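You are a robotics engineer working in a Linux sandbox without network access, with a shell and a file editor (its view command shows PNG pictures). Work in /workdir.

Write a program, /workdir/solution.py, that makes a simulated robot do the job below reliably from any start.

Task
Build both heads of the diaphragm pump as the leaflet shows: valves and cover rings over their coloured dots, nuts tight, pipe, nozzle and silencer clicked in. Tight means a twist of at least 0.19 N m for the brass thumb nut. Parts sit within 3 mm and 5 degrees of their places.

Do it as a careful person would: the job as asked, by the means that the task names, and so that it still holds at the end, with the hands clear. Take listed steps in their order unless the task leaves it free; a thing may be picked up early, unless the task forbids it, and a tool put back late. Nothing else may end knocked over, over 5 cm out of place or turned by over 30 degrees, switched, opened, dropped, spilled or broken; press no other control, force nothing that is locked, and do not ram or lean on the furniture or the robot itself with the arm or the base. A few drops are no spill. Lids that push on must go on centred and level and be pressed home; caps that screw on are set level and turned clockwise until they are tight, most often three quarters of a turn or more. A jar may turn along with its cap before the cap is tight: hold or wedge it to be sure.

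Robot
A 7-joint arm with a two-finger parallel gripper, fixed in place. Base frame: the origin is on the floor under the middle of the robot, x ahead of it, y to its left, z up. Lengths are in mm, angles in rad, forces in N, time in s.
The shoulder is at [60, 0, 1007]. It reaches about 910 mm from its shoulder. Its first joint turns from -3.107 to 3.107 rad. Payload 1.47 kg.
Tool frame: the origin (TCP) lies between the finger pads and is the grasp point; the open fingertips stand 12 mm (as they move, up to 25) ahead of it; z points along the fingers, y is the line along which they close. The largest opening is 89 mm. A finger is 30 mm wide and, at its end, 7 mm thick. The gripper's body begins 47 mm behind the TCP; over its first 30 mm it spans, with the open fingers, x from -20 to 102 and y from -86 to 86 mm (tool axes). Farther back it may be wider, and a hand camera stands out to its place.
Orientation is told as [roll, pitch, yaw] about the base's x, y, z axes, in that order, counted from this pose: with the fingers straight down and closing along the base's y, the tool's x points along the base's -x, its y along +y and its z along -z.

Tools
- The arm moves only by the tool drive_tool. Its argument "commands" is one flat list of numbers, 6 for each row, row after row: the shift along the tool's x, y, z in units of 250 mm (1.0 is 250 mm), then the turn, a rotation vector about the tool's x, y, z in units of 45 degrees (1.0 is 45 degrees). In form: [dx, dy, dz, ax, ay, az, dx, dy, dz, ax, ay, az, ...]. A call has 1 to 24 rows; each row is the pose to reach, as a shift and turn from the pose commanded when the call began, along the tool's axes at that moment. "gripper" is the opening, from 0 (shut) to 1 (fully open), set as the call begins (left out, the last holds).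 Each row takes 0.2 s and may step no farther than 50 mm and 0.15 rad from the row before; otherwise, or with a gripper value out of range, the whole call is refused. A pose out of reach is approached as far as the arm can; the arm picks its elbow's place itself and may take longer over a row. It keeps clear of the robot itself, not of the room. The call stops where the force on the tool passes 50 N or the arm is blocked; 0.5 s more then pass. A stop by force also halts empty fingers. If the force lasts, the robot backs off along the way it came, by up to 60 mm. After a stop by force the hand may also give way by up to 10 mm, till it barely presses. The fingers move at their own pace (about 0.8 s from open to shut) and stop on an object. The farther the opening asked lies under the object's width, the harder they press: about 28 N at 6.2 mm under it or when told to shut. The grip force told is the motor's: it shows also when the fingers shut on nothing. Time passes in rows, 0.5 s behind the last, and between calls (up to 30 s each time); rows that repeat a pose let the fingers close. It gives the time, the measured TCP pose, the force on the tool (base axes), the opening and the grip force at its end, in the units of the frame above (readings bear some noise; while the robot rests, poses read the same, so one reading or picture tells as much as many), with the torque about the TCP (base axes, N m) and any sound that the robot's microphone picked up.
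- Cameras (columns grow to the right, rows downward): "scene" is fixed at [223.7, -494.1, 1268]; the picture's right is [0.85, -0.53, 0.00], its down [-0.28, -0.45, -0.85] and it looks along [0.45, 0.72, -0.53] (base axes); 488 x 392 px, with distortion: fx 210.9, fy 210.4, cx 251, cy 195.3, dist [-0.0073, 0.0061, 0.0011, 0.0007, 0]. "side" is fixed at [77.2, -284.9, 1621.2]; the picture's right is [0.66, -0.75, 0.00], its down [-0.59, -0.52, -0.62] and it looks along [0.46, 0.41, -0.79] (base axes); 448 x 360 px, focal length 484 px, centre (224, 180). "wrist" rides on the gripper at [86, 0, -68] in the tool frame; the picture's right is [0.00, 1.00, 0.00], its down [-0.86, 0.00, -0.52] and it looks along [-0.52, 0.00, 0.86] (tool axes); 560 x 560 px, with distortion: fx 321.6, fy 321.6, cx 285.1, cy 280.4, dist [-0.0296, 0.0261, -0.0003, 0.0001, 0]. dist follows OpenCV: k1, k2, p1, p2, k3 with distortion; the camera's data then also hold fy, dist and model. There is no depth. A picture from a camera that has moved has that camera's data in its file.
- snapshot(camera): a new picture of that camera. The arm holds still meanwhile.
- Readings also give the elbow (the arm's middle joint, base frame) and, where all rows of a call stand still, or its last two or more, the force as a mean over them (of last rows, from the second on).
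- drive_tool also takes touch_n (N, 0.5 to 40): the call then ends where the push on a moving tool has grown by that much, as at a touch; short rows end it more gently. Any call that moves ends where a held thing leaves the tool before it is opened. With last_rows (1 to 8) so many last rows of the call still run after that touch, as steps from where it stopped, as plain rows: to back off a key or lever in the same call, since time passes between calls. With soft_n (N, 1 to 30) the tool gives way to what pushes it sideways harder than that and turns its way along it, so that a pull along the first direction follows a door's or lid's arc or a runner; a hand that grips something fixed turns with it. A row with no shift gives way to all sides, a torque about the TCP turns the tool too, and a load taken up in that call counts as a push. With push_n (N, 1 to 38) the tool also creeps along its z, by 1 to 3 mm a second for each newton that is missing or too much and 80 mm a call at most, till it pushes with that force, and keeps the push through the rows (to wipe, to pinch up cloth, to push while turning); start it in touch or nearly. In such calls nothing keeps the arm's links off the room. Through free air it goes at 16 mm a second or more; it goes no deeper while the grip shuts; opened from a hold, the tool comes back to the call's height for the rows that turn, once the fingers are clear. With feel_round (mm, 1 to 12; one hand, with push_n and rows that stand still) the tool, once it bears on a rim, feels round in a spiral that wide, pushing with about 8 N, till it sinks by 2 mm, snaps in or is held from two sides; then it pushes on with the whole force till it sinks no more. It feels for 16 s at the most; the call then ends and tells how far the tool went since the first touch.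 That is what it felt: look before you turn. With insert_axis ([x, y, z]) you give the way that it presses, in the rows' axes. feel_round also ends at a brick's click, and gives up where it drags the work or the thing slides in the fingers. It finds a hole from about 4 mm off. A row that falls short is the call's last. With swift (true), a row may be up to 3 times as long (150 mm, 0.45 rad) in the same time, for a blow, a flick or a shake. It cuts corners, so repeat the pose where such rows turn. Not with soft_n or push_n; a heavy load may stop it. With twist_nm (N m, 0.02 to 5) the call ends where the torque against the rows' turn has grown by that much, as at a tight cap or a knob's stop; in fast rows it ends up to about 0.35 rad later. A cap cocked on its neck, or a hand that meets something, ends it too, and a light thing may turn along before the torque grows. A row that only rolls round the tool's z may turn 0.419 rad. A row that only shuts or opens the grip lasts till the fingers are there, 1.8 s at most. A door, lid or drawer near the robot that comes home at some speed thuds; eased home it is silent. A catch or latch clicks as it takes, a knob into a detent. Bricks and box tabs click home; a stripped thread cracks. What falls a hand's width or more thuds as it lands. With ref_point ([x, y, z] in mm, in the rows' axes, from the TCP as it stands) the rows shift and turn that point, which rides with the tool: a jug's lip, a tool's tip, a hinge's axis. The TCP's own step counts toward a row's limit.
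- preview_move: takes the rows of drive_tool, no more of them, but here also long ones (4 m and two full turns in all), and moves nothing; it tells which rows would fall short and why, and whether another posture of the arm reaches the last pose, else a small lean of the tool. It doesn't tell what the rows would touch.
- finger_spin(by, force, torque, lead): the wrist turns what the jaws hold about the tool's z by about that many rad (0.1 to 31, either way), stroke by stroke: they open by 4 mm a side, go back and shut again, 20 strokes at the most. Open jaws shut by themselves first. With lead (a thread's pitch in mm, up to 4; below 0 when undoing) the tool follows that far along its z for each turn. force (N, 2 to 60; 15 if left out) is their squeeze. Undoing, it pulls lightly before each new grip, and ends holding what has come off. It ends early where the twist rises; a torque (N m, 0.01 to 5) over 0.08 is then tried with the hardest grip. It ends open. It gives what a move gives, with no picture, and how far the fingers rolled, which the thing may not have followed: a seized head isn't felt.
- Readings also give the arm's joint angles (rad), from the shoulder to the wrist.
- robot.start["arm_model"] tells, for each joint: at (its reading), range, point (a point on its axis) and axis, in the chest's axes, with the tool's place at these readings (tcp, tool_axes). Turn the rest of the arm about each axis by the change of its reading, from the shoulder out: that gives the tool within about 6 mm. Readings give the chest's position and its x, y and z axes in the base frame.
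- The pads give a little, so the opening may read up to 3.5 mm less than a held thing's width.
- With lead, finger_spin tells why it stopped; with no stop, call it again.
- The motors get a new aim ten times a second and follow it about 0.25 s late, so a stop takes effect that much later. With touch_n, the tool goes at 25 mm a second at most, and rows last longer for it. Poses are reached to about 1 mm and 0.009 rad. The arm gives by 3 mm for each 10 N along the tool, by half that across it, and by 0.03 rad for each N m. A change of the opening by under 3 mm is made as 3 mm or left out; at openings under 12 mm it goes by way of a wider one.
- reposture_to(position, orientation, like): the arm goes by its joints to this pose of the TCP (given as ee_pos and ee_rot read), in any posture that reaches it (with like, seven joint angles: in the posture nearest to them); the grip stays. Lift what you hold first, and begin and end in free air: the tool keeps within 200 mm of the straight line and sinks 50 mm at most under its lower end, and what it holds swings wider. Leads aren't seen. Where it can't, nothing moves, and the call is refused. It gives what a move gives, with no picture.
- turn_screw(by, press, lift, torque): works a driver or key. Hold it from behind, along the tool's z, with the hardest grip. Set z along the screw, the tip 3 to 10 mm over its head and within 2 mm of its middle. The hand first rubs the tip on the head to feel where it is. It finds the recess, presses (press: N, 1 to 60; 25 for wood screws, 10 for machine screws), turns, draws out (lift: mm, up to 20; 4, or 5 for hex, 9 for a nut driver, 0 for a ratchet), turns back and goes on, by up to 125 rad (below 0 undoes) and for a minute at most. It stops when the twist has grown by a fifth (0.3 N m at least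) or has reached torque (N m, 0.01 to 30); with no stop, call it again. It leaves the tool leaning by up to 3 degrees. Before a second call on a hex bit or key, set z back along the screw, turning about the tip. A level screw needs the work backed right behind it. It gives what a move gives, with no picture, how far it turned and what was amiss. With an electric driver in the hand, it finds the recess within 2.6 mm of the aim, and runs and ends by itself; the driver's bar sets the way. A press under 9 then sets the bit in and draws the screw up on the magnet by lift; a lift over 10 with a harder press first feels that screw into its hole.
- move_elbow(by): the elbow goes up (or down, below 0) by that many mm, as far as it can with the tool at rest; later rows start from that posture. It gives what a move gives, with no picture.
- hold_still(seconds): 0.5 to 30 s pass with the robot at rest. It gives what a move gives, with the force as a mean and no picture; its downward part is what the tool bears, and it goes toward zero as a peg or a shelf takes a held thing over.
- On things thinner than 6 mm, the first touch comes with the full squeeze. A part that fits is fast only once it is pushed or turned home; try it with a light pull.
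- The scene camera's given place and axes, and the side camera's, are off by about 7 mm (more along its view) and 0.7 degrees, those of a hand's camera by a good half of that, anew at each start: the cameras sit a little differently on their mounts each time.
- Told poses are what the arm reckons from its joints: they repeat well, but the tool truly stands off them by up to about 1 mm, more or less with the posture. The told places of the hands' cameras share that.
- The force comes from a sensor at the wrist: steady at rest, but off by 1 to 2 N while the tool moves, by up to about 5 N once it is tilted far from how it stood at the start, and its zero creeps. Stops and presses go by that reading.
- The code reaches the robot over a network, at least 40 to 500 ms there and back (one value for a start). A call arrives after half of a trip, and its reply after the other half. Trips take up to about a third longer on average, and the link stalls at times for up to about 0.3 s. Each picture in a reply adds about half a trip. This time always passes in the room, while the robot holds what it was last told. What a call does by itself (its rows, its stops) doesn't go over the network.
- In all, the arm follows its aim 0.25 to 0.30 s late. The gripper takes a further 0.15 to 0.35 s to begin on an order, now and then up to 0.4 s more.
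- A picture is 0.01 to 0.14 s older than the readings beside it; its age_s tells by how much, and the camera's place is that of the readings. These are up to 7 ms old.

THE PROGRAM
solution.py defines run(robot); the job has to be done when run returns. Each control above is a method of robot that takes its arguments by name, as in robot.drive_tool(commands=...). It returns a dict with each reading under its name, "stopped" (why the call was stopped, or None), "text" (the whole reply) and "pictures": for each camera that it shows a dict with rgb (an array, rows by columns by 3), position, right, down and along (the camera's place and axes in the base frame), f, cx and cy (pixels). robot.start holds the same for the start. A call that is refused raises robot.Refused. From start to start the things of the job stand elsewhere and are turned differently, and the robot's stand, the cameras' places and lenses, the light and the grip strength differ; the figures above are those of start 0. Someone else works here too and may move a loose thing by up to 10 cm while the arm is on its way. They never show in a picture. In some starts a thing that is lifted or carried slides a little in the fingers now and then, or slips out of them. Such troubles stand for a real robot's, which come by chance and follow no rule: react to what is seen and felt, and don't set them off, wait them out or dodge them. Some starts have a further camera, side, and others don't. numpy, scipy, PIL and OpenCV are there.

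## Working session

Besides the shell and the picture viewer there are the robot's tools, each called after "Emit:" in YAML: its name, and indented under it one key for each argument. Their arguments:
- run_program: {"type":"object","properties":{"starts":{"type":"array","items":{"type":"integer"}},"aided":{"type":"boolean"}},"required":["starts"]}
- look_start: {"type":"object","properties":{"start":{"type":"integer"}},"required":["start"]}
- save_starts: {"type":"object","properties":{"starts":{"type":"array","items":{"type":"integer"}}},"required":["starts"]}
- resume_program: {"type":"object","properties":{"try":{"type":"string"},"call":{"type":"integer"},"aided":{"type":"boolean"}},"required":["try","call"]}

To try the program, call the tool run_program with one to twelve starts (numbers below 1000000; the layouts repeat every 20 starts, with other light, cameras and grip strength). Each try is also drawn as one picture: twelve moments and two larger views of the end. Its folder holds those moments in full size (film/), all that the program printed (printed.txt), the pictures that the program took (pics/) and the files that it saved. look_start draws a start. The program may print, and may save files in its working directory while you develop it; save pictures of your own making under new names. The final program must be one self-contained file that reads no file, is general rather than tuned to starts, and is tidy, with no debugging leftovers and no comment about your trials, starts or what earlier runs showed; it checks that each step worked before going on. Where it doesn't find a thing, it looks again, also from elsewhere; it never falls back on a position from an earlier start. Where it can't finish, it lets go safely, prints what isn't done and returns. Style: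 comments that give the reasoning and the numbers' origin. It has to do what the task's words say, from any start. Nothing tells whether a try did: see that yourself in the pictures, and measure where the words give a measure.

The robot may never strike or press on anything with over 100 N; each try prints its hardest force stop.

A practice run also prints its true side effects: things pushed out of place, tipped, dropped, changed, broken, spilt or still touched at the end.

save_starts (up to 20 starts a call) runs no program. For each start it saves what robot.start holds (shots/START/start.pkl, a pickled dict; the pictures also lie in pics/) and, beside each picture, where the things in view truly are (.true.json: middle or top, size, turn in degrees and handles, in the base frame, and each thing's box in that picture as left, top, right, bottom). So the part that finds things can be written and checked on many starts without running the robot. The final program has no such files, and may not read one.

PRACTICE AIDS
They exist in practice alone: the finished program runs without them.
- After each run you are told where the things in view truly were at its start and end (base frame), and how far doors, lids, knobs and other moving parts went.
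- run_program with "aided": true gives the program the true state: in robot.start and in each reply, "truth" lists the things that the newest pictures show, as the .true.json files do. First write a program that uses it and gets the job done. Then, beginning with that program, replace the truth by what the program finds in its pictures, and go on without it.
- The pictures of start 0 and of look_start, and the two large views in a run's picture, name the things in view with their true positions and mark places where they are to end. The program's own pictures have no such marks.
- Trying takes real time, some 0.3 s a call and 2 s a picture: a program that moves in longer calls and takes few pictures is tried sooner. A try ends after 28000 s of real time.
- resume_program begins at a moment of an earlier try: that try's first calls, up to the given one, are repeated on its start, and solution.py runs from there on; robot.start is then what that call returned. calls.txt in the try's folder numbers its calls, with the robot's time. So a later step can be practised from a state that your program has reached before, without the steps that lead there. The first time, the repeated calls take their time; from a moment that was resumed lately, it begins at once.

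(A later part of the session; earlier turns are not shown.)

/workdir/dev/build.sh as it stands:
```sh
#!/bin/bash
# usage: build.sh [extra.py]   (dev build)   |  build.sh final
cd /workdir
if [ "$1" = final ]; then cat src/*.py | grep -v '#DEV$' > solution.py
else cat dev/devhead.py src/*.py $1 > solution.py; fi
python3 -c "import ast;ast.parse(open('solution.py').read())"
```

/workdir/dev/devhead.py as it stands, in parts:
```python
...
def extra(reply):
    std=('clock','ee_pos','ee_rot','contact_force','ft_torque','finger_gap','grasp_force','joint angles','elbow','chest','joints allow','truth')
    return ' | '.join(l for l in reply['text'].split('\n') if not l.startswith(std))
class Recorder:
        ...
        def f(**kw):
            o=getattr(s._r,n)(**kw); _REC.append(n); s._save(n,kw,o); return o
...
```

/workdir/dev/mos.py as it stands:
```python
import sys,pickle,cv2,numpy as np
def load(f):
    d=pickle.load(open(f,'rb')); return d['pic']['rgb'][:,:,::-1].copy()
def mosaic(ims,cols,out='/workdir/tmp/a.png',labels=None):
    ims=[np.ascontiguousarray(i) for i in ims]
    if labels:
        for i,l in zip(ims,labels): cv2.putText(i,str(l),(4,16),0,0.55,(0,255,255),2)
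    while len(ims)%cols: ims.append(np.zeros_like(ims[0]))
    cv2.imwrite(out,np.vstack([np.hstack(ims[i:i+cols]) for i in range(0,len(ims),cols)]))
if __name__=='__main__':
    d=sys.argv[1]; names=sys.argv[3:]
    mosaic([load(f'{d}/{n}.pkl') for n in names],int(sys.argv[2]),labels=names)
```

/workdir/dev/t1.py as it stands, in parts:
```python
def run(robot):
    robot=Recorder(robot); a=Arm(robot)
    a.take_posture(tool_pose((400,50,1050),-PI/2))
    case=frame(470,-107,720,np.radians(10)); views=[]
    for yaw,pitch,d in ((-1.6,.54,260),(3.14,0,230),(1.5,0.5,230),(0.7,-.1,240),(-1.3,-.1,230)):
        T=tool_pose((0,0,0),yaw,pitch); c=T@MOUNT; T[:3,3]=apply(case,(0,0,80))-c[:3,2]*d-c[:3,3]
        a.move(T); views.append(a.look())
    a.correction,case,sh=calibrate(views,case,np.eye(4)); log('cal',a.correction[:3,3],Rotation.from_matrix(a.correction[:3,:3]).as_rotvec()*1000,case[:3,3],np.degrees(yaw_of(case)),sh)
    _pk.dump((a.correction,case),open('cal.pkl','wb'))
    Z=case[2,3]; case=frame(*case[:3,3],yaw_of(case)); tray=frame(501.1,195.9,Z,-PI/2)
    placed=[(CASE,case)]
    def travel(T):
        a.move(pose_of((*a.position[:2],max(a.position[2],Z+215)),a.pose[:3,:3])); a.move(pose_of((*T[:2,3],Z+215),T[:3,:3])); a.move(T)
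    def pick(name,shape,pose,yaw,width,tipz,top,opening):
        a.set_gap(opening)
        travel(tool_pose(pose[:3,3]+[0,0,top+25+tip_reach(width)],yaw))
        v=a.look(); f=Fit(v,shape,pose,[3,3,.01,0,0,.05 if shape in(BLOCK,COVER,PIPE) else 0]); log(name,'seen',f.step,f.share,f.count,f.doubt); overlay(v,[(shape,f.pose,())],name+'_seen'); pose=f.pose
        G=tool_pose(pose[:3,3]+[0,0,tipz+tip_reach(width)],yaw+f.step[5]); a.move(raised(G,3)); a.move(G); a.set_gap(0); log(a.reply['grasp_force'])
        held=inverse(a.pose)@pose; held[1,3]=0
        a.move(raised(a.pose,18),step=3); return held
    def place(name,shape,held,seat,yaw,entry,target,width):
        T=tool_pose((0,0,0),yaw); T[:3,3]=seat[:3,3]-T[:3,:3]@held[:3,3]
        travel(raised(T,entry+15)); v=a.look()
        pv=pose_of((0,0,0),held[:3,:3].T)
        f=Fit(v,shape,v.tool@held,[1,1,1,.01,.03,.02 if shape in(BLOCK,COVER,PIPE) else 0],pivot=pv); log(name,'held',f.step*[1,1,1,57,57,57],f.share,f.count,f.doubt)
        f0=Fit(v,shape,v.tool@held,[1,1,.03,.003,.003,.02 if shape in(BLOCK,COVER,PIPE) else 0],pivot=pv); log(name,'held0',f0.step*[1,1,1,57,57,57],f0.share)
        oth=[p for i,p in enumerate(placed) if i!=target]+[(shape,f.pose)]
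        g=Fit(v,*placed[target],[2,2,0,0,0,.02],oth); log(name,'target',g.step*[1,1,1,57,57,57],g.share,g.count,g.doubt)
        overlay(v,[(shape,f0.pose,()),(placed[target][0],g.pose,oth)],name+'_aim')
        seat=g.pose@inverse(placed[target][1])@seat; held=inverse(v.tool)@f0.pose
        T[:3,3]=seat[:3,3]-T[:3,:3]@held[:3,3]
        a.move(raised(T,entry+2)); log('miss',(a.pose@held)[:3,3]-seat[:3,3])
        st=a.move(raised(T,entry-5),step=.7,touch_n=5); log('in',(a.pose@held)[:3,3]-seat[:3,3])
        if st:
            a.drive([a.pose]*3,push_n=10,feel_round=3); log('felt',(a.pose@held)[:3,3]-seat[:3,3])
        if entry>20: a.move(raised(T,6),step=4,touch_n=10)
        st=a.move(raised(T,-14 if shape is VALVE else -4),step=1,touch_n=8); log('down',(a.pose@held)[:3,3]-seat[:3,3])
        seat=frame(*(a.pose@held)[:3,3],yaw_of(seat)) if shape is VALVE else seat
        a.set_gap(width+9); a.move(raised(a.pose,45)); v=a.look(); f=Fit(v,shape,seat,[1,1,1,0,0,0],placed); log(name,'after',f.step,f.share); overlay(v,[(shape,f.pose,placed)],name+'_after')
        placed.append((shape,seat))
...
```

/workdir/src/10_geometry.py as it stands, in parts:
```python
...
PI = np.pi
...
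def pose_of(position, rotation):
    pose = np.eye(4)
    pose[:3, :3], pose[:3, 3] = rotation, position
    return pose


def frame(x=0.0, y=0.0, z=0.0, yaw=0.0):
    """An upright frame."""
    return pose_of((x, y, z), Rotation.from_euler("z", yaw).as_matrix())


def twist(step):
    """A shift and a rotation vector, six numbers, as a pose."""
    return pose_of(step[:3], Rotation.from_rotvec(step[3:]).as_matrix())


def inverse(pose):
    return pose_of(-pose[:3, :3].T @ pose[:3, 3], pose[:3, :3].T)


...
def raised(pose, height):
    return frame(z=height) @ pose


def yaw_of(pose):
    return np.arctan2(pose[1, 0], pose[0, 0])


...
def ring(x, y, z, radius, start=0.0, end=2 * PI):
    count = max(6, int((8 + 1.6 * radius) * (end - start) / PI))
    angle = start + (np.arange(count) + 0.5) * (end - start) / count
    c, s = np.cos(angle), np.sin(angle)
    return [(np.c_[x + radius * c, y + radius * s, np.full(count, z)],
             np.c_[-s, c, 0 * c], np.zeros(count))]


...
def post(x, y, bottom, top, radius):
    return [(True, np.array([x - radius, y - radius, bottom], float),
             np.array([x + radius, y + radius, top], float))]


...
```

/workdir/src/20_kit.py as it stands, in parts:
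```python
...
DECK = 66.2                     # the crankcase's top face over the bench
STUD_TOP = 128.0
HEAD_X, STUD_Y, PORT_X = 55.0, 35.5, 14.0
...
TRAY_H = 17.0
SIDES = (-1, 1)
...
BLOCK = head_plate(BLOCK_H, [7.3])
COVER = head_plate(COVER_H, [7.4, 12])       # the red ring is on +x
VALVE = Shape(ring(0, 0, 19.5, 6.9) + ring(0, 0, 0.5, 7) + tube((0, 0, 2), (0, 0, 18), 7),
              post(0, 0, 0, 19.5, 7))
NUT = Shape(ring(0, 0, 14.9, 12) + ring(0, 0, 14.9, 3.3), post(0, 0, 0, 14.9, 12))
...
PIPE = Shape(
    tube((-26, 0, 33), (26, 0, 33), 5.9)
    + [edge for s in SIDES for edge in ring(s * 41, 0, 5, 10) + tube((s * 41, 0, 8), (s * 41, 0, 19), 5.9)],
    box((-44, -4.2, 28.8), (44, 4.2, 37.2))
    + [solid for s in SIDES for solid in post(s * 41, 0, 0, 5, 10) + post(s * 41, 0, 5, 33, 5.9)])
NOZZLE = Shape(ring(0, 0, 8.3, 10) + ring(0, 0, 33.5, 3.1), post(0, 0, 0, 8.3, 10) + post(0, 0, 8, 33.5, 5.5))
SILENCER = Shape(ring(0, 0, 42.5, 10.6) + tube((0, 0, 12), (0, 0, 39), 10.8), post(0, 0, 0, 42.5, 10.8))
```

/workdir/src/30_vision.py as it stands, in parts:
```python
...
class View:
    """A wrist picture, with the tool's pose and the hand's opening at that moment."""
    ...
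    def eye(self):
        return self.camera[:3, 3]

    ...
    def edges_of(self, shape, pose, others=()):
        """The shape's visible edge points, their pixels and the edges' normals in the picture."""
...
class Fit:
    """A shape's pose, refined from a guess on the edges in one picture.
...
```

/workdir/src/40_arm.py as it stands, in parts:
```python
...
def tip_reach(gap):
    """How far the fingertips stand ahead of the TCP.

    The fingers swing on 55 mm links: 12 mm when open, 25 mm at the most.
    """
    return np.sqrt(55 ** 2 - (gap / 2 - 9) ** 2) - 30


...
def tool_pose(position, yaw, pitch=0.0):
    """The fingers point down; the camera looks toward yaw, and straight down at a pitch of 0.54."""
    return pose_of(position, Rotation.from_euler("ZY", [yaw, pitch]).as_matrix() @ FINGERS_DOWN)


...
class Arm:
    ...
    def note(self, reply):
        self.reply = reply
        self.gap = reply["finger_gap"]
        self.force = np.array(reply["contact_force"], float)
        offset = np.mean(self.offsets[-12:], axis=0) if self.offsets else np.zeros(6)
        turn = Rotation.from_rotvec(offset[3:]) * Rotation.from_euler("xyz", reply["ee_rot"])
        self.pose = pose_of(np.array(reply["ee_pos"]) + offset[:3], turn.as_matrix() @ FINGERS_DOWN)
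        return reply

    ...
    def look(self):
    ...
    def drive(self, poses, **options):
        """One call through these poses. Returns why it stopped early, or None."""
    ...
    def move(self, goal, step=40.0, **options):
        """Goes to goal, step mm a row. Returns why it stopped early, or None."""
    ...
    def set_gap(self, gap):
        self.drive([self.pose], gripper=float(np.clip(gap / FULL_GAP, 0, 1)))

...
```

```bash
cd /workdir; d=$(ls -d runs/* | tail -1); grep -v "drive [0-9]* {} .* [0-9.]* $" $d/log.txt | cut -c1-260
```

```text
[12] cal [1.45 0.18 1.5 ] [ 3.71 -3.08 -9.07] [ 471.04 -106.74  720.27] 9.827 0.932
[13]    drive 1 {'gripper': 0.42696629213483145} [457.61 -62.6  925.15] [-0.1 -0.4  0. ] 38.0 mean force: [-0.08, -0.23, 0.04]
[17] dia seen [-0.18  0.07  0.   -0.    0.    0.  ] 0.925 146 [0.07 0.07 0.01 0.   0.   0.  ]
[20]    drive 1 {'gripper': 0.0} [529.51 257.82 766.56] [-0.2  0.1 -0.1] 26.0 mean force: [-0.05, -0.04, -0.07]
[20] 28.1
[25] dia held [-0.03  0.11 -0.41  0.15 -1.11 -0.  ] 0.688 83 [0.45 0.15 0.47 0.01 0.01 0.  ]
[25] dia held0 [-0.14  0.07 -0.   -0.   -0.   -0.  ] 0.636
[25] dia target [ 0.06  0.02  0.    0.   -0.    0.01] 0.759 265 [0.05 0.04 0.   0.   0.   0.  ]
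[26] miss [ 0.22  0.33 14.21]
[27]    drive 12 {'touch_n': 5} [ 417.31 -116.4   825.47] [-0.5  0.1 -0.3] 26.0 stopped in row 11: the force on the tool changed by as much as was asked; the commanded pose now lies on the row's line, as far along as the tool got
[27] in [0.22 0.13 9.71]
[28]    drive 3 {'push_n': 10, 'feel_round': 3} [ 416.51 -115.5   815.57] [  1.6 -12.6   6.6] 26.0 mean force: [-0.12, -0.12, 6.95] | the tool went since the first touch: [-0.9, 1.1, 0.0]
[28] felt [-0.6   0.29 -0.19]
[29]    drive 5 {'touch_n': 8} [ 416.61 -115.7   815.47] [-0.2 -0.1  0.2] 26.0 stopped in row 4: the force on the tool changed by as much as was asked; the commanded pose now lies on the row's line, as far along as the tool got
[29] down [-0.59  0.21 -0.29]
[30]    drive 1 {'gripper': 0.39325842696629215} [ 416.61 -115.7   815.37] [-0.2 -0.1  0.1] 34.5 mean force: [-0.15, -0.14, 0.0]
[32] dia after [-0.2  -0.03  0.75  0.    0.    0.  ] 0.934
[33]    drive 1 {'gripper': 0.42696629213483145} [ 416.88 -115.39  860.44] [-0.1  0.2  0. ] 37.6 mean force: [-0.05, 0.09, -0.06]
[37] dia seen [ 0.02 -0.08  0.   -0.    0.    0.  ] 0.877 146 [0.07 0.08 0.01 0.   0.   0.  ]
[40]    drive 1 {'gripper': 0.0} [529.39 194.7  766.37] [-0.1 -0.3  0.4] 26.0 mean force: [-0.07, -0.22, 0.24]
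[40] 27.7
[45] dia held [ 0.94  0.09 -0.8   0.01  0.13  0.  ] 0.746 83 [0.42 0.15 0.42 0.01 0.01 0.  ]
[45] dia held0 [ 0.14  0.11 -0.   -0.   -0.05 -0.  ] 0.706
[45] dia target [-0.33  0.08  0.    0.    0.    0.03] 0.924 219 [0.05 0.05 0.   0.   0.   0.  ]
[46] miss [ 0.49 -0.66 14.53]
[47]    drive 12 {'touch_n': 5} [525.16 -97.06 822.39] [ 0.2 -0.6 -0.3] 26.0 
[47] in [-0.1   0.37  6.83]
[48]    drive 12 {'touch_n': 8} [525.36 -97.36 815.59] [-0.2  0.1  0.1] 26.0 stopped in row 12: the force on the tool changed by as much as was asked; the commanded pose now lies on the row's line, as far along as the tool got
[48] down [0.17 0.24 0.03]
[49]    drive 1 {'gripper': 0.39325842696629215} [525.36 -97.36 815.59] [0.  0.1 0. ] 34.8 mean force: [-0.05, 0.03, -0.12]
[51] dia after [ 0.95 -0.45  0.66  0.    0.    0.  ] 0.927
[52]    drive 1 {'gripper': 0.7865168539325843} [525.3  -97.17 860.3 ] [-0.2  0.1  0.1] 69.5 mean force: [0.05, -0.02, -0.09]
[56] block seen [-0.09 -0.06  0.    0.    0.    0.  ] 0.917 234 [0.05 0.06 0.01 0.   0.   0.  ]
[59]    drive 1 {'gripper': 0.0} [ 324.41 -258.67  748.13] [-0.1  0.1 -0.2] 56.0 mean force: [-0.08, 0.01, 0.09]
[59] 28.1
[64] block held [ 0.5   0.07 -0.15  0.17 -1.98 -0.42] 0.108 205 [0.37 0.21 0.29 0.01 0.01 0.  ]
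[64] block held0 [ 1.61  0.07  0.    0.02 -0.    0.07] 0.11
[64] block target [ 0.29  0.09  0.   -0.   -0.   -0.05] 0.823 217 [0.08 0.06 0.   0.   0.   0.  ]
[65] miss [ 0.43 -1.07 63.94]
[66]    drive 12 {'touch_n': 5} [ 416.49 -114.99  872.66] [-0.6 -3.1 -2.1] 56.0 stopped in row 11: the force on the tool changed by as much as was asked; the commanded pose now lies on the row's line, as far along as the tool got
[66] in [-0.37 -0.97 58.34]
[67]    drive 3 {'push_n': 10, 'feel_round': 3} [ 416.49 -116.19  819.46] [ 9.8 -4.   1.2] 56.0 mean force: [-0.83, -1.92, 4.36] | the tool went since the first touch: [0.1, -1.0, -2.2]
[67] felt [-0.58 -1.95  5.12]
[68]    drive 2 {'touch_n': 10} [ 416.29 -116.19  819.76] [ 7.7 -6.9  2.6] 56.0 
[69]    drive 11 {'touch_n': 8} [ 416.39 -116.29  819.46] [-0.3  0.1 -0.4] 56.0 stopped in row 6: the force on the tool changed by as much as was asked; the commanded pose now lies on the row's line, as far along as the tool got
[69] down [-0.57 -2.12  5.13]
[70]    drive 1 {'gripper': 0.7303370786516854} [ 416.29 -116.29  819.46] [-0.4 -0.2 -0.2] 64.7 mean force: [-0.32, -0.07, -0.41]
[72] block after [-0.69  0.12 -0.02  0.    0.   -0.  ] 0.866
[73]    drive 1 {'gripper': 0.7865168539325843} [ 416.22 -116.16  864.37] [-0.4  0.1 -0.2] 69.5 mean force: [-0.23, 0.12, -0.25]
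[77] block seen [-0.05 -0.31  0.    0.    0.    0.  ] 0.918 234 [0.05 0.06 0.01 0.   0.   0.  ]
[78]    drive 3 {} [304.61 -88.39 755.38] [-1.1 -0.1  0.1] 69.5 stops so far: 1, the hardest at 50 N | stopped in row 3: the force on the tool passed its limit at 50 N (the readings are from after the stop); the commanded pose is now the measured one
[79]    drive 2 {} [305.91 -88.19 752.48] [-7.1  0.  11.2] 70.9 stops so far: 1, the hardest at 50 N
[80]    drive 1 {'gripper': 0.0} [305.51 -87.09 748.68] [-0.4  0.   4.3] 56.0 mean force: [-1.81, -0.18, 4.31] | stops so far: 1, the hardest at 50 N
[80] 27.4
[81]    drive 7 {} [305.41 -87.59 765.38] [-0.4 -0.1 -1.7] 56.0 stops so far: 1, the hardest at 50 N
[82]    drive 6 {} [305.01 -86.89 935.88] [-0.2 -0.1 -1.7] 56.0 stops so far: 1, the hardest at 50 N
[83]    drive 7 {} [526.41 -97.19 934.88] [-0.3 -0.3 -1.5] 56.0 stops so far: 1, the hardest at 50 N
[84]    drive 3 {} [523.61 -97.69 892.38] [-0.1 -0.1 -1.7] 56.0 stops so far: 1, the hardest at 50 N
[85] block held [-0.86  0.02  1.88 -0.14 -1.87 -0.21] 0.435 207 [0.19 0.13 0.15 0.   0.   0.  ]
[85] block held0 [ 1.45  0.71  0.01 -0.03  0.05  0.02] 0.326
[85] block target [-0.22  0.09  0.    0.   -0.    0.03] 0.885 150 [0.09 0.06 0.   0.   0.   0.  ]
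[86]    drive 2 {} [525.61 -96.58 878.1 ] [-1.6 -2.1  0. ] 56.0 stops so far: 1, the hardest at 50 N
[86] miss [ 0.07 -1.27 63.23]
[87]    drive 11 {'touch_n': 5} [524.91 -96.68 872.6 ] [-2.1 -5.6  0.4] 56.0 stops so far: 1, the hardest at 50 N
[87] in [-0.51 -1.29 57.72]
[88]    drive 14 {'touch_n': 10} [525.11 -96.58 821.5 ] [-2.7 -6.8  1. ] 56.0 stops so far: 1, the hardest at 50 N
[89]    drive 12 {'touch_n': 8} [525.81 -97.08 818.5 ] [-0.8 -1.2 -0.4] 56.0 stops so far: 1, the hardest at 50 N | stopped in row 6: the force on the tool changed by as much as was asked; the commanded pose now lies on the row's line, as far along as the tool
[89] down [ 0.43 -1.56  3.61]
[90]    drive 1 {'gripper': 0.7303370786516854} [525.81 -96.98 818.5 ] [-0.1 -0.1 -0.2] 64.7 mean force: [-0.28, -0.45, -0.29] | stops so far: 1, the hardest at 50 N
[91]    drive 3 {} [525.61 -96.88 863.2 ] [-0.1 -0.1 -0.2] 64.7 stops so far: 1, the hardest at 50 N
[92] block after [ 0.74 -0.26  0.14  0.    0.   -0.  ] 0.923
[93]    drive 1 {'gripper': 0.29213483146067415} [525.7  -96.86 863.  ] [ 0.   0.  -0.3] 25.6 mean force: [-0.08, -0.07, -0.21] | stops so far: 1, the hardest at 50 N
[94]    drive 3 {} [525.6  -96.56 936.3 ] [-0.3  0.1 -0.4] 25.6 stops so far: 1, the hardest at 50 N
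[95]    drive 22 {} [424.9  143.24 934.6 ] [-0.2  0.1 -0.2] 25.6 stops so far: 1, the hardest at 50 N
[96]    drive 5 {} [406.   188.04 935.5 ] [-0.3 -0.3 -0.3] 25.6 stops so far: 1, the hardest at 50 N
[97]    drive 5 {} [405.4  186.84 790.5 ] [-0.2  0.   0. ] 25.6 stops so far: 1, the hardest at 50 N
[98] valve seen [ 0.01  0.01 -0.   -0.   -0.   -0.  ] 0.933 80 [0.09 0.12 0.01 0.   0.   0.  ]
[99]    drive 2 {} [406.12 187.75 761.49] [-0.2 -0.1 -0.2] 25.6 stops so far: 1, the hardest at 50 N
[100]    drive 2 {} [406.02 186.85 757.49] [-0.1 -0.1 -0.2] 25.6 stops so far: 1, the hardest at 50 N
[101]    drive 1 {'gripper': 0.0} [405.92 186.85 757.39] [-0.1  0.  -0.2] 14.0 mean force: [-0.29, 0.06, -0.29] | stops so far: 1, the hardest at 50 N
[101] 28.2
[102]    drive 7 {} [405.82 186.85 775.69] [-0.2 -0.1 -0.4] 14.0 stops so far: 1, the hardest at 50 N
[103]    drive 5 {} [405.62 187.35 935.89] [-0.3 -0.2 -0.3] 14.0 stops so far: 1, the hardest at 50 N
[104]    drive 15 {} [ 403.12 -118.85  935.49] [-0.4  0.  -0.3] 14.0 stops so far: 1, the hardest at 50 N
[105]    drive 3 {} [ 402.82 -118.55  862.49] [-0.1  0.1 -0.2] 14.0 stops so far: 1, the hardest at 50 N
[106] valve held [-0.9  -0.07  0.63 -0.05  3.11  0.  ] 0.833 48 [0.53 0.15 0.58 0.01 0.01 0.  ]
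[106] valve held0 [-0.44  0.03  0.   -0.   -0.04 -0.  ] 0.832
[106] valve target [ 0.37 -0.29  0.    0.   -0.   -0.39] 0.952 166 [0.06 0.06 0.   0.   0.   0.  ]
[107]    drive 2 {} [ 403.02 -118.33  849.68] [-0.5  0.  -0.1] 14.0 stops so far: 1, the hardest at 50 N
[107] miss [-0.42  0.29  2.09]
[108]    drive 12 {'touch_n': 5} [ 403.42 -118.53  842.58] [-0.4 -0.2 -0.2] 14.0 stops so far: 1, the hardest at 50 N
[108] in [-0.02  0.09 -5.01]
[109]    drive 10 {'touch_n': 8} [ 403.52 -118.83  838.48] [-0.3 -0.2  0.4] 14.0 stops so far: 1, the hardest at 50 N | stopped in row 9: the force on the tool changed by as much as was asked; the commanded pose now lies on the row's line, as far along as the 
[109] down [ 0.08 -0.21 -9.11]
[110]    drive 1 {'gripper': 0.25842696629213485} [ 403.52 -118.83  838.38] [-0.1  0.1 -0.2] 22.4 mean force: [-0.29, -0.1, -0.13] | stops so far: 1, the hardest at 50 N
[111]    drive 3 {} [ 403.52 -118.43  883.68] [-0.3  0.1 -0.3] 22.4 stops so far: 1, the hardest at 50 N
[112] valve after [ 0.7   0.12  0.06 -0.    0.    0.  ] 0.816
[113]    drive 1 {'gripper': 0.29213483146067415} [ 403.55 -118.55  883.59] [ 0.1  0.  -0.5] 25.6 mean force: [-0.19, 0.0, -0.42] | stops so far: 1, the hardest at 50 N
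[114]    drive 3 {} [ 403.95 -119.05  935.39] [-0.2  0.  -0.6] 25.6 stops so far: 1, the hardest at 50 N
[115]    drive 15 {} [351.35  87.95 935.89] [-0.3  0.1 -0.3] 25.6 stops so far: 1, the hardest at 50 N
[116]    drive 5 {} [351.55  87.65 789.89] [-0.1 -0.1 -0.5] 25.6 stops so far: 1, the hardest at 50 N
[117] valve seen [ 0.18 -0.16 -0.   -0.   -0.    0.  ] 0.949 80 [0.09 0.12 0.01 0.   0.   0.  ]
[118]    drive 2 {} [351.84  88.16 760.97] [ 0.2  0.2 -0.4] 25.6 stops so far: 1, the hardest at 50 N
[119]    drive 2 {} [352.54  87.36 759.27] [ 0.1  0.  -0.7] 25.6 stops so far: 1, the hardest at 50 N
[120]    drive 1 {'gripper': 0.0} [352.74  87.56 758.07] [-0.1  0.  -0.3] 13.7 mean force: [-0.07, 0.03, -0.38] | stops so far: 1, the hardest at 50 N
[120] 27.7
[121]    drive 7 {} [352.44  87.06 776.67] [-0.2  0.  -0.3] 13.7 stops so far: 1, the hardest at 50 N
[122]    drive 5 {} [352.74  87.26 935.57] [-0.3  0.  -0.4] 13.7 stops so far: 1, the hardest at 50 N
[123]    drive 15 {} [ 430.34 -113.44  935.37] [-0.2  0.1 -0.4] 13.7 stops so far: 1, the hardest at 50 N
[124]    drive 3 {} [ 429.64 -113.34  862.87] [-0.3  0.2 -0.4] 13.7 stops so far: 1, the hardest at 50 N
[125] valve held [-0.4  -0.04 -0.09 -0.02  2.58  0.  ] 0.767 43 [0.53 0.15 0.58 0.01 0.01 0.  ]
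[125] valve held0 [-0.63  0.01 -0.    0.02  0.02  0.  ] 0.606
[125] valve target [ 0.62 -0.36 -0.    0.   -0.   -0.17] 0.94 119 [0.09 0.08 0.   0.   0.   0.  ]
[126]    drive 2 {} [ 432.31 -114.26  850.16] [-0.3  0.1 -0.5] 13.7 stops so far: 1, the hardest at 50 N
[126] miss [ 0.24 -0.3   1.89]
[127]    drive 11 {'touch_n': 5} [ 431.91 -114.06  846.36] [-0.3  0.3 -0.3] 13.7 stops so far: 1, the hardest at 50 N | stopped in row 11: the force on the tool changed by as much as was asked; the commanded pose now lies on the row's line, as far along as the
[127] in [-0.16 -0.1  -1.91]
[128]    drive 3 {'push_n': 10, 'feel_round': 3} [ 431.21 -113.66  838.86] [-0.4  0.1  0.4] 13.7 mean force: [-2.76, 0.63, 6.46] | the tool went since the first touch: [-0.9, 0.5, -7.6] | stops so far: 1, the hardest at 50 N | stopped in row 3: it sank and bea
[128] felt [-0.6   0.35 -9.41]
[129]    drive 6 {'touch_n': 8} [ 431.41 -113.86  838.86] [-0.5 -0.2  0.1] 13.7 stops so far: 1, the hardest at 50 N | stopped in row 5: the force on the tool changed by as much as was asked; the commanded pose now lies on the row's line, as far along as the t
[129] down [-0.4   0.15 -9.41]
[130]    drive 1 {'gripper': 0.25842696629213485} [ 431.41 -113.86  838.86] [-0.2  0.  -0.4] 22.8 mean force: [-0.26, 0.08, -0.24] | stops so far: 1, the hardest at 50 N
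[131]    drive 3 {} [ 431.01 -113.96  883.26] [-0.5  0.1 -0.5] 22.8 stops so far: 1, the hardest at 50 N
[132] valve after [ 0.81  0.12 -0.16  0.    0.    0.  ] 0.911
[133]    drive 1 {'gripper': 0.29213483146067415} [ 431.23 -113.96  883.16] [-0.5  0.3 -0.4] 25.6 mean force: [-0.45, 0.13, -0.35] | stops so far: 1, the hardest at 50 N
[134]    drive 3 {} [ 431.63 -113.56  936.26] [-0.1  0.  -0.6] 25.6 stops so far: 1, the hardest at 50 N
[135]    drive 15 {} [338.13 189.24 934.66] [-0.4  0.3 -0.4] 25.6 stops so far: 1, the hardest at 50 N
[136]    drive 5 {} [339.43 189.14 789.76] [-0.1  0.  -0.3] 25.6 stops so far: 1, the hardest at 50 N
[137] valve seen [ 0.11  0.06 -0.   -0.   -0.   -0.  ] 0.85 80 [0.09 0.13 0.01 0.   0.   0.  ]
[138]    drive 2 {} [338.61 189.17 761.52] [-0.3  0.3 -0.2] 25.6 stops so far: 1, the hardest at 50 N
[139]    drive 2 {} [338.31 188.97 758.62] [-0.4  0.3 -0.2] 25.6 stops so far: 1, the hardest at 50 N
[140]    drive 1 {'gripper': 0.0} [338.31 188.97 758.62] [-0.2  0.4 -0.5] 14.0 mean force: [-0.38, 0.21, -0.39] | stops so far: 1, the hardest at 50 N
[140] 28.2
[141]    drive 7 {} [338.51 188.57 776.22] [-0.5  0.  -0.5] 14.0 stops so far: 1, the hardest at 50 N
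[142]    drive 5 {} [339.21 189.37 935.82] [-0.4 -0.1 -0.3] 14.0 stops so far: 1, the hardest at 50 N
[143]    drive 15 {} [ 510.81 -100.83  934.02] [-0.4  0.2 -0.4] 14.0 stops so far: 1, the hardest at 50 N
[144]    drive 3 {} [510.91 -99.63 864.12] [-0.3  0.  -0.2] 14.0 stops so far: 1, the hardest at 50 N
[145] valve held [-0.71 -0.09  0.45 -0.11  3.06  0.  ] 0.851 47 [0.54 0.14 0.6  0.01 0.01 0.  ]
[145] valve held0 [-0.47 -0.05  0.   -0.   -0.03 -0.  ] 0.834
[145] valve target [ 0.61  0.04  0.    0.   -0.   -0.26] 0.881 167 [0.07 0.06 0.   0.   0.   0.  ]
[146]    drive 2 {} [513.01 -99.24 850.79] [-0.4  0.  -0.4] 14.0 stops so far: 1, the hardest at 50 N
[146] miss [0.24 0.37 1.97]
[147]    drive 11 {'touch_n': 5} [512.81 -99.34 847.29] [-0.6  0.2 -0.2] 14.0 stops so far: 1, the hardest at 50 N | stopped in row 9: the force on the tool changed by as much as was asked; the commanded pose now lies on the row's line, as far along as the too
[147] in [ 0.26  0.08 -1.53]
[148]    drive 3 {'push_n': 10, 'feel_round': 3} [511.01 -98.94 839.29] [-0.5  0.   0.1] 14.0 mean force: [-2.38, 0.4, 6.49] | the tool went since the first touch: [-1.7, 0.7, -7.8] | stops so far: 1, the hardest at 50 N | stopped in row 3: it sank and bears a
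[148] felt [-1.5   0.29 -9.53]
[149]    drive 6 {'touch_n': 8} [511.51 -99.34 839.59] [-0.2  0.   0.1] 14.0 stops so far: 1, the hardest at 50 N | stopped in row 5: the force on the tool changed by as much as was asked; the commanded pose now lies on the row's line, as far along as the tool
[149] down [-0.91 -0.18 -9.23]
[150]    drive 1 {'gripper': 0.25842696629213485} [511.51 -99.34 839.49] [-0.4  0.  -0.5] 22.4 mean force: [-0.3, -0.01, -0.33] | stops so far: 1, the hardest at 50 N
[151]    drive 3 {} [511.91 -99.14 884.79] [-0.4 -0.1 -0.5] 22.8 stops so far: 1, the hardest at 50 N
[152] valve after [-0.63  0.45 -0.03 -0.   -0.    0.  ] 0.742
[153]    drive 1 {'gripper': 0.29213483146067415} [511.9  -99.26 884.56] [-0.2  0.  -0.4] 25.6 mean force: [-0.29, 0.04, -0.47] | stops so far: 1, the hardest at 50 N
[154]    drive 3 {} [511.7  -98.66 934.76] [-0.5  0.1 -0.5] 25.6 stops so far: 1, the hardest at 50 N
[155]    drive 15 {} [288.    -6.46 935.66] [-0.3  0.2 -0.3] 25.6 stops so far: 1, the hardest at 50 N
[156]    drive 5 {} [288.4   -7.36 790.36] [-0.4  0.4 -0.2] 25.6 stops so far: 1, the hardest at 50 N
[157] valve seen [-0.18  0.04 -0.    0.   -0.   -0.  ] 0.8 80 [0.08 0.12 0.01 0.   0.   0.  ]
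[158]    drive 2 {} [287.46  -7.4  761.34] [-0.5  0.  -0.2] 25.6 stops so far: 1, the hardest at 50 N
[159]    drive 2 {} [289.06  -6.5  758.44] [-0.2  0.  -0.2] 25.6 stops so far: 1, the hardest at 50 N
[160]    drive 1 {'gripper': 0.0} [288.96  -6.6  758.34] [-0.1 -0.2 -0.2] 13.7 mean force: [-0.28, -0.04, -0.26] | stops so far: 1, the hardest at 50 N
[160] 28.5
[161]    drive 7 {} [288.06  -6.8  775.94] [-0.5 -0.2 -0.7] 13.7 stops so far: 1, the hardest at 50 N
[162]    drive 5 {} [288.46  -7.1  935.34] [-0.4 -0.1 -0.4] 13.7 stops so far: 1, the hardest at 50 N
[163]    drive 15 {} [538.66 -95.5  935.14] [-0.4  0.2  0. ] 13.7 stops so far: 1, the hardest at 50 N
[164]    drive 3 {} [538.86 -94.7  863.94] [-0.5 -0.2 -0.4] 13.7 stops so far: 1, the hardest at 50 N
[165] valve held [-0.55 -0.13 -0.1   0.04  2.7   0.  ] 0.907 43 [0.51 0.15 0.54 0.01 0.01 0.  ]
[165] valve held0 [-0.95 -0.21 -0.   -0.01  0.03 -0.  ] 0.684
[165] valve target [ 0.12  0.15  0.   -0.   -0.   -1.21] 0.763 107 [0.1  0.08 0.   0.   0.   0.  ]
[166]    drive 2 {} [539.96 -95.03 850.4 ] [-0.3  0.   0. ] 13.7 stops so far: 1, the hardest at 50 N
[166] miss [-0.17  0.05  1.86]
[167]    drive 11 {'touch_n': 5} [539.86 -95.03 846.8 ] [-0.5 -0.1 -0.2] 13.7 stops so far: 1, the hardest at 50 N | stopped in row 9: the force on the tool changed by as much as was asked; the commanded pose now lies on the row's line, as far along as the too
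[167] in [-0.27  0.05 -1.74]
[168]    drive 3 {'push_n': 10, 'feel_round': 3} [538.96 -95.33 839.3 ] [-0.3 -0.2  0. ] 13.7 mean force: [-3.1, 0.51, 6.45] | the tool went since the first touch: [-1.2, -0.1, -7.6] | stops so far: 1, the hardest at 50 N | stopped in row 3: it sank and bears 
[168] felt [-0.82 -0.3  -9.25]
[169]    drive 6 {'touch_n': 8} [539.26 -95.33 839.3 ] [-0.3  0.3  0. ] 13.7 stops so far: 1, the hardest at 50 N | stopped in row 4: the force on the tool changed by as much as was asked; the commanded pose now lies on the row's line, as far along as the tool
[169] down [-0.6  -0.24 -9.25]
[170]    drive 1 {'gripper': 0.25842696629213485} [539.26 -95.43 839.3 ] [-0.3  0.3 -0.3] 22.8 mean force: [-0.27, 0.23, -0.11] | stops so far: 1, the hardest at 50 N
[171]    drive 3 {} [539.16 -95.43 884.2 ] [-0.2 -0.2 -0.3] 22.8 stops so far: 1, the hardest at 50 N
[172] valve after [ 0.77 -0.36 -0.16  0.    0.   -0.  ] 0.886
```

```bash
cd /workdir; cat > dev/ov.py <<'EOF'
import sys,glob,cv2,numpy as np
sys.path.insert(0,'/workdir/dev')
from mos import mosaic
# ov.py run cols size  n[:x,y,w] ...
d=glob.glob(f'/workdir/runs/{sys.argv[1]}_*')[0]; ims=[];labs=[]; S=int(sys.argv[3])
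for a in sys.argv[4:]:
    n,_,c=a.partition(':'); f=sorted(glob.glob(f'{d}/o{int(n):04d}_*.jpg'))[0]; im=cv2.imread(f)
    if c: x,y,w=[2*int(k) for k in c.split(',')]; im=im[y:y+w,x:x+w]
    ims.append(cv2.resize(im,(S,S),interpolation=cv2.INTER_AREA if im.shape[0]>S else cv2.INTER_CUBIC)); labs.append(f.split('/')[-1][1:-4])
mosaic(ims,int(sys.argv[2]),labels=labs)
EOF
python3 dev/ov.py 007 3 480 64 85 25:160,190,250 106:200,240,160 145:200,240,160 152:200,190,160
```

```text
(no output)
```

View /workdir/tmp/a.png

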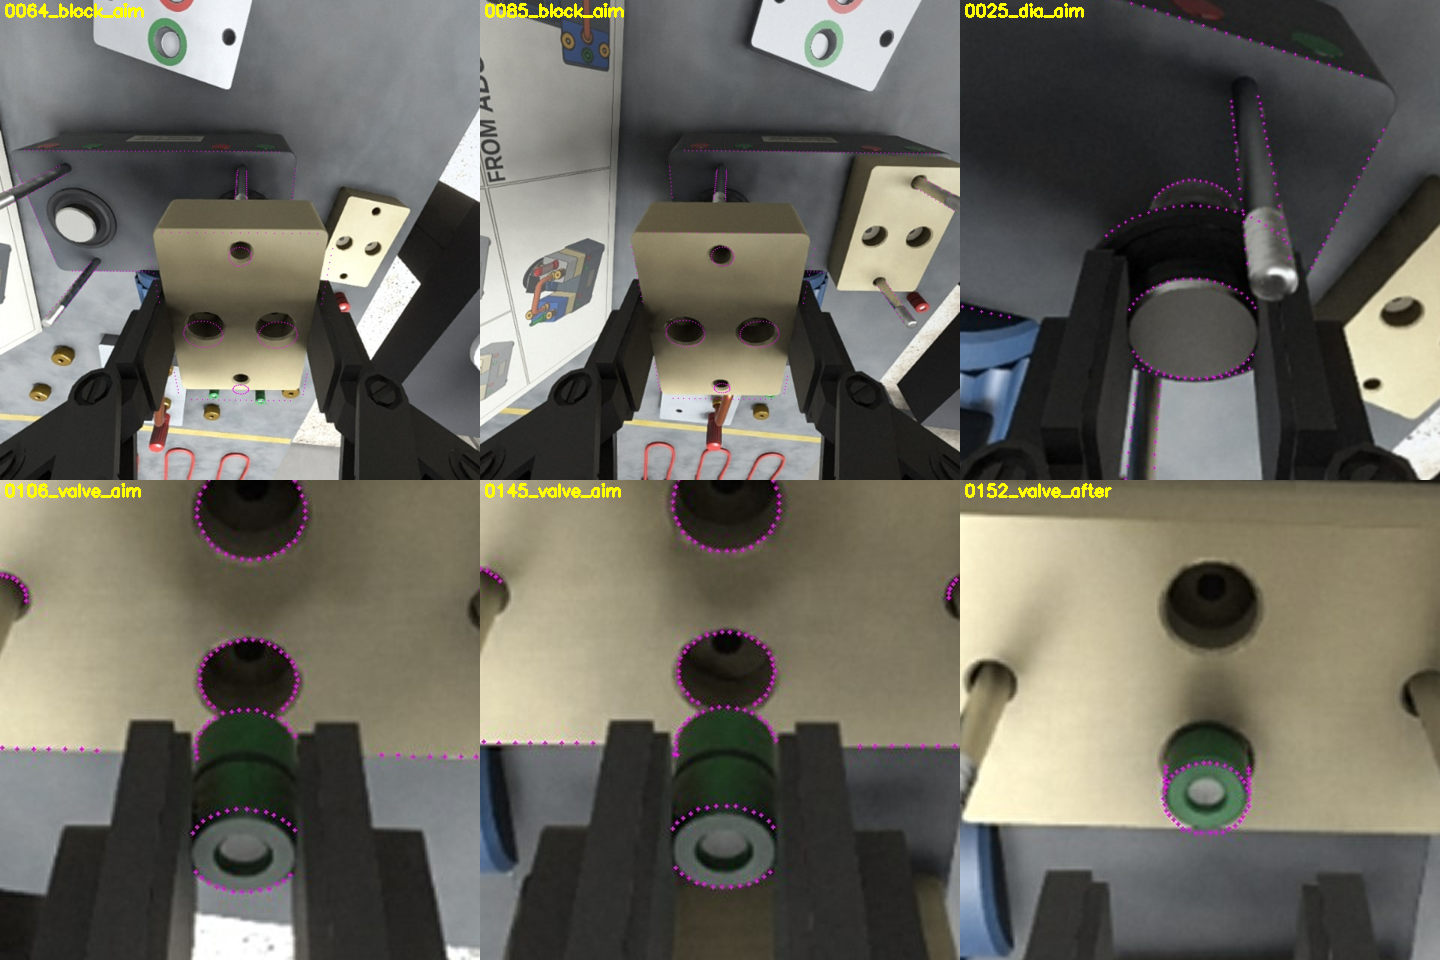

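```bash
cd /workdir; cat > dev/off.py <<'EOF'
import glob,pickle,sys,os,cv2,numpy as np
np.set_printoptions(precision=2,suppress=True,linewidth=200)
sys.path.insert(0,'/workdir/dev')
from mos import mosaic
def log(*a): pass
def extra(r): return ''
def overlay(*a,**k): pass
for _f in sorted(glob.glob('/workdir/src/*.py')): exec(compile(open(_f).read(),_f,'exec'))
def rundir(n): return glob.glob(f'/workdir/runs/{int(n):03d}_*')[0]
def loadrec(n):
    out=[]; f=open(rundir(n)+'/rec.pkl','rb')
    while True:
        try: out.append(pickle.load(f))
        except EOFError: return out
def picof(rec,i):
    p=dict(rec[i][2]['pictures']['wrist']); p['rgb']=cv2.imdecode(p['rgb'],1); return p
def viewof(rec,i,corr=np.eye(4)):
    j=i
    while 'finger_gap' not in rec[j][2]: j-=1
    return View(picof(rec,i),rec[j][2]['finger_gap'],corr)
def draw(view,items,k=3,box=None,size=None):
    im=cv2.resize(view.rgb.astype('uint8')[:,:,::-1],None,fx=k,fy=k,interpolation=cv2.INTER_CUBIC)
    for it in items:
        for u in view.edges_of(*it)[1]: cv2.circle(im,tuple(int(a) for a in (u+.5)*k),1,(255,0,255),-1)
    if box: x,y,w=[int(k*b) for b in box]; im=im[max(y,0):y+w,max(x,0):x+w]
    return cv2.resize(im,(size,size),interpolation=cv2.INTER_AREA) if size else im
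D=np.array([1,1,1,57.3,57.3,57.3])
EOF
python3 - <<'EOF'
import sys; sys.path.insert(0,'dev')
from off import *
rec=loadrec(7); corr,case=pickle.load(open(rundir(7)+'/cal.pkl','rb'))
for i in (64,85):
    v=viewof(rec,i,corr); held=pose_of((0,0,6+tip_reach(56)),np.array([[0,-1,0],[-1,0,0],[0,0,-1.]])); pv=pose_of((0,0,12),held[:3,:3].T)
    best=max((Fit(v,BLOCK,v.tool@twist(np.array([dx,0,dz,0,0,0]))@held,[5,1,5,.01,.2,.02],pivot=pv,reaches=(12,8,5,3,2,1.5)) for dx in(-4,0,4) for dz in(-4,0,4)),key=lambda f:f.share)
    h=inverse(v.tool)@best.pose; print(i,h[:3,3]-held[:3,3],Rotation.from_matrix(h[:3,:3]@held[:3,:3].T).as_rotvec()*57.3,best.share)
for i in range(59,65): o=rec[i][2]; print(i,o.get('ee_pos'),o.get('contact_force'),o.get('ft_torque'),o.get('finger_gap'),o.get('clock'))
for i in (28,67,128): print(rec[i][2]['text'].split('\n')[0], extra(rec[i][2]), rec[i][2]['stopped'], rec[i-1][2]['clock'])
EOF
cat runs/007_start1/printed.txt
```

```text
64 [ 0.53 -0.07  6.31] [ 0.04  0.2  -0.03] 0.8371915
85 [ 0.38 -0.05  3.84] [-0.05  0.04 -0.06] 0.8121181
59 [323.3, -259.2, 747.0] [-0.1, 0.1, -0.2] [-0.07, 0.0, 0.01] 56.0 111.5
60 [323.5, -259.4, 765.1] [0.0, 0.0, -1.8] [-0.01, 0.0, 0.01] 56.0 113.6
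61 [323.4, -260.3, 934.2] [-0.1, 0.2, -1.6] [-0.03, -0.03, -0.01] 56.0 115.5
62 [416.2, -116.2, 933.7] [-0.1, 0.0, -1.2] [-0.01, -0.03, 0.01] 56.0 117.4
63 [415.3, -116.5, 889.2] [-0.3, -0.2, -1.7] [0.01, -0.04, 0.0] 56.0 118.7
64 None None None None None
clock: 65.9  None 48.0
clock: 146.6  None 122.9
clock: 244.4  stopped in row 3: it sank and bears again, or is held from two sides; the commanded pose is now the measured one 241.5
```

```bash
cd /workdir; python3 - <<'EOF'
import re
s=open('dev/devhead.py').read()
s=s.replace("'joints allow','truth')","'joints allow','truth','stops so far','mean force')").replace("    return ' | '.join(l for l in","    return ' | '.join(l.replace('the force on the tool changed by as much as was asked','TOUCH').split('; the commanded')[0] for l in")
open('dev/devhead.py','w').write(s)
s=open('src/20_kit.py').read()
s=s.replace("ring(0, 0, 19.5, 6.9) + ring(0, 0, 0.5, 7)","ring(0, 0, 19.3, 7) + ring(0, 0, 1, 7)").replace("post(0, 0, 0, 19.5, 7)","post(0, 0, 1, 19.3, 7)")
open('src/20_kit.py','w').write(s)
import pickle,numpy as np
corr,case=pickle.load(open('runs/007_start1/cal.pkl','rb'))
s=open('dev/t1.py').read()
i=s.index("    a.take_posture"); j=s.index("    Z=case[2,3]")
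s=s[:i]+f"    a.correction=np.array({corr.tolist()}); case=np.array({case.tolist()}); a.look()\n"+s[j:]
s=s[:s.index("    def place(")]+'''
    def place(name,shape,held,seat,yaw,entry,target,width,force=8):
        v=a.look(); pv=pose_of((0,0,0),held[:3,:3].T); sp=[3,1,3,.01,.05,.02 if shape in(BLOCK,COVER,PIPE) else 0]
        def inhand(v): return max((Fit(v,shape,v.tool@frame(z=dz)@held,sp,pivot=pv) for dz in(0,3,6,9)),key=lambda f:f.share)
        f=inhand(v); log(name,'lifted',(inverse(v.tool)@f.pose-held)[:3,3],f.share); overlay(v,[(shape,f.pose,())],name+'_lift')
        T=tool_pose((0,0,0),yaw); T[:3,3]=seat[:3,3]-T[:3,:3]@held[:3,3]
        travel(raised(T,entry+20)); v=a.look()
        f=inhand(v); log(name,'held',(inverse(v.tool)@f.pose-held)[:3,3],f.step[3:]*57,f.share,f.count,f.doubt)
        f0=Fit(v,shape,v.tool@held,[1,1,.03,.003,.003,.02 if shape in(BLOCK,COVER,PIPE) else 0],pivot=pv); log(name,'held0',f0.step*[1,1,1,57,57,57],f0.share)
        if abs((inverse(v.tool)@f.pose-held)[2,3])>1.5: f0=f
        oth=[p for i,p in enumerate(placed) if i!=target]+[(shape,f.pose)]
        g=Fit(v,*placed[target],[2,2,0,0,0,.02],oth); log(name,'target',g.step*[1,1,1,57,57,57],g.share,g.count,g.doubt)
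        overlay(v,[(shape,f0.pose,()),(placed[target][0],g.pose,oth)],name+'_aim')
        seat=g.pose@inverse(placed[target][1])@seat; held=inverse(v.tool)@f0.pose
        T[:3,3]=seat[:3,3]-T[:3,:3]@held[:3,3]
        def say(w): log(name,w,(a.pose@held)[:3,3]-seat[:3,3],a.force,a.reply['ft_torque'],a.reply['clock'],extra(a.reply))
        a.move(raised(T,entry+3)); say('miss')
        a.drive([a.pose]*3,push_n=force,soft_n=1.5); say('push')
        a.drive([a.pose]*3,push_n=force); say('push')
        if shape is NUT:
            for k in range(3):
                a.note(robot.finger_spin(by=20,force=25,torque=0.25,lead=1.0)); say('spin'); log(a.reply['text'].replace('\\n',' | ') if not k and len(placed)<8 else '')
                if a.reply['stopped']: break
        elif shape in(PIPE,NOZZLE,SILENCER):
            for F in(15,25,38): a.drive([a.pose]*3,push_n=F); say('push%d'%F)
            a.move(raised(a.pose,0)); 
        a.set_gap(width+9); a.move(raised(a.pose,45)); v=a.look(); f=Fit(v,shape,seat,[.5,.5,3,0,0,0],placed); log(name,'after',f.step,f.share); overlay(v,[(shape,f.pose,placed)],name+'_after')
        placed.append((shape,seat))
    cy=yaw_of(case)
    placed+=[(BLOCK,case@frame(s*HEAD_X,0,DECK)) for s in SIDES]
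    for s,p in((-1,frame(493,-324.9,Z,np.radians(-111.4))),(1,frame(478.8,-222.9,Z,np.radians(-97.1)))):
        h=pick('cover',COVER,p,yaw_of(p)-PI/2,56,5,28,70)
        place('cover',COVER,h,case@frame(s*HEAD_X,0,DECK+24),cy-PI/2,STUD_TOP-DECK-24,0,56)
    for s,t,p in((-1,-1,(402.2,252)),(-1,1,(609.1,151.1)),(1,-1,(655.3,244.5)),(1,1,(298,169))):
        h=pick('nut',NUT,frame(*p,Z),-1.2 if p[0]<500 else 3.0,25,4,15,38)
        place('nut',NUT,h,case@frame(s*HEAD_X,t*STUD_Y,DECK+52),cy+PI,STUD_TOP-DECK-52,3 if s<0 else 4,25,4)
    Zc=DECK+52
    h=pick('pipe',PIPE,tray@frame(21,-27,TRAY_H),-PI/2,12,22,39,26)
    place('pipe',PIPE,h,case@frame(0,0,Zc,PI),cy+PI,13,4,12)
    h=pick('noz',NOZZLE,tray@frame(62,28,TRAY_H),PI,11,10,34,24)
    place('noz',NOZZLE,h,case@frame(-69,0,Zc),cy+PI/2,13,3,11)
    h=pick('sil',SILENCER,tray@frame(-62,-27,TRAY_H),PI,22,20,43,34)
    place('sil',SILENCER,h,case@frame(69,0,Zc),cy+PI/2,13,4,22)
'''
s=s.replace("Z+215","Z+235")
open('dev/t2.py','w').write(s)
EOF
dev/build.sh dev/t2.py
```

```text
(no output)
```

Emit:
resume_program:
  try: "runs/007_start1"
  call: 171
  aided: true

```text
start 1: the program ran to its end; ended at 1221 s after 206 calls; force stops 1, the hardest at 50 N; side effects: none; picture: runs/008_start1/film.png
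truly, at the start (base frame, mm): pump crankcase middle [461.0, -58.0, 784.0], turned 10.0 degrees; black diaphragm middle [528.0, 257.0, 736.0], turned -90.0 degrees; cream valve block middle [323.0, -260.0, 732.0], turned 5.0 degrees; green check valve middle [405.0, 187.0, 730.0], turned -120.0 degrees; red check valve middle [351.0, 87.0, 730.0], turned -10.0 degrees; blue head cover middle [492.0, -326.0, 734.0], turned -111.0 degrees; black diaphragm middle [528.0, 193.0, 736.0], turned -90.0 degrees; cream valve block middle [304.0, -88.0, 732.0], turned 178.0 degrees; green check valve middle [337.0, 188.0, 730.0], turned 90.0 degrees; red check valve middle [287.0, -8.0, 730.0], turned -11.0 degrees; silver head cover middle [477.0, -224.0, 734.0], turned -97.0 degrees; brass thumb nut middle [654.0, 244.0, 727.0], turned 161.0 degrees; brass thumb nut middle [608.0, 150.0, 727.0], turned -106.0 degrees; brass thumb nut middle [401.0, 251.0, 727.0], turned -159.0 degrees; brass thumb nut middle [297.0, 168.0, 727.0], turned -117.0 degrees; copper bridge pipe middle [473.0, 174.0, 751.0], turned -90.0 degrees
truly, at the end (base frame, mm): pump crankcase middle [461.0, -58.0, 784.0], turned 10.0 degrees; black diaphragm middle [416.0, -117.0, 785.0], turned -153.0 degrees; cream valve block middle [416.0, -117.0, 798.0], turned 10.0 degrees; green check valve middle [402.0, -119.0, 811.0], turned 135.0 degrees; red check valve middle [430.0, -115.0, 811.0], turned -114.0 degrees; blue head cover middle [416.0, -117.0, 824.0], turned 10.0 degrees; black diaphragm middle [524.0, -98.0, 785.0], turned -153.0 degrees; cream valve block middle [524.0, -98.0, 798.0], turned -171.0 degrees; green check valve middle [510.0, -101.0, 811.0], turned -2.0 degrees; red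 check valve middle [538.0, -96.0, 811.0], turned 89.0 degrees; silver head cover middle [524.0, -99.0, 824.0], turned 10.0 degrees; brass thumb nut middle [530.0, -133.0, 845.0], turned 167.0 degrees; brass thumb nut middle [410.0, -82.0, 845.0], turned -96.0 degrees; brass thumb nut middle [422.0, -152.0, 845.0], turned 98.0 degrees; brass thumb nut middle [518.0, -63.0, 845.0], turned 128.0 degrees; copper bridge pipe middle [469.0, -108.0, 853.0], turned -170.0 degrees
```

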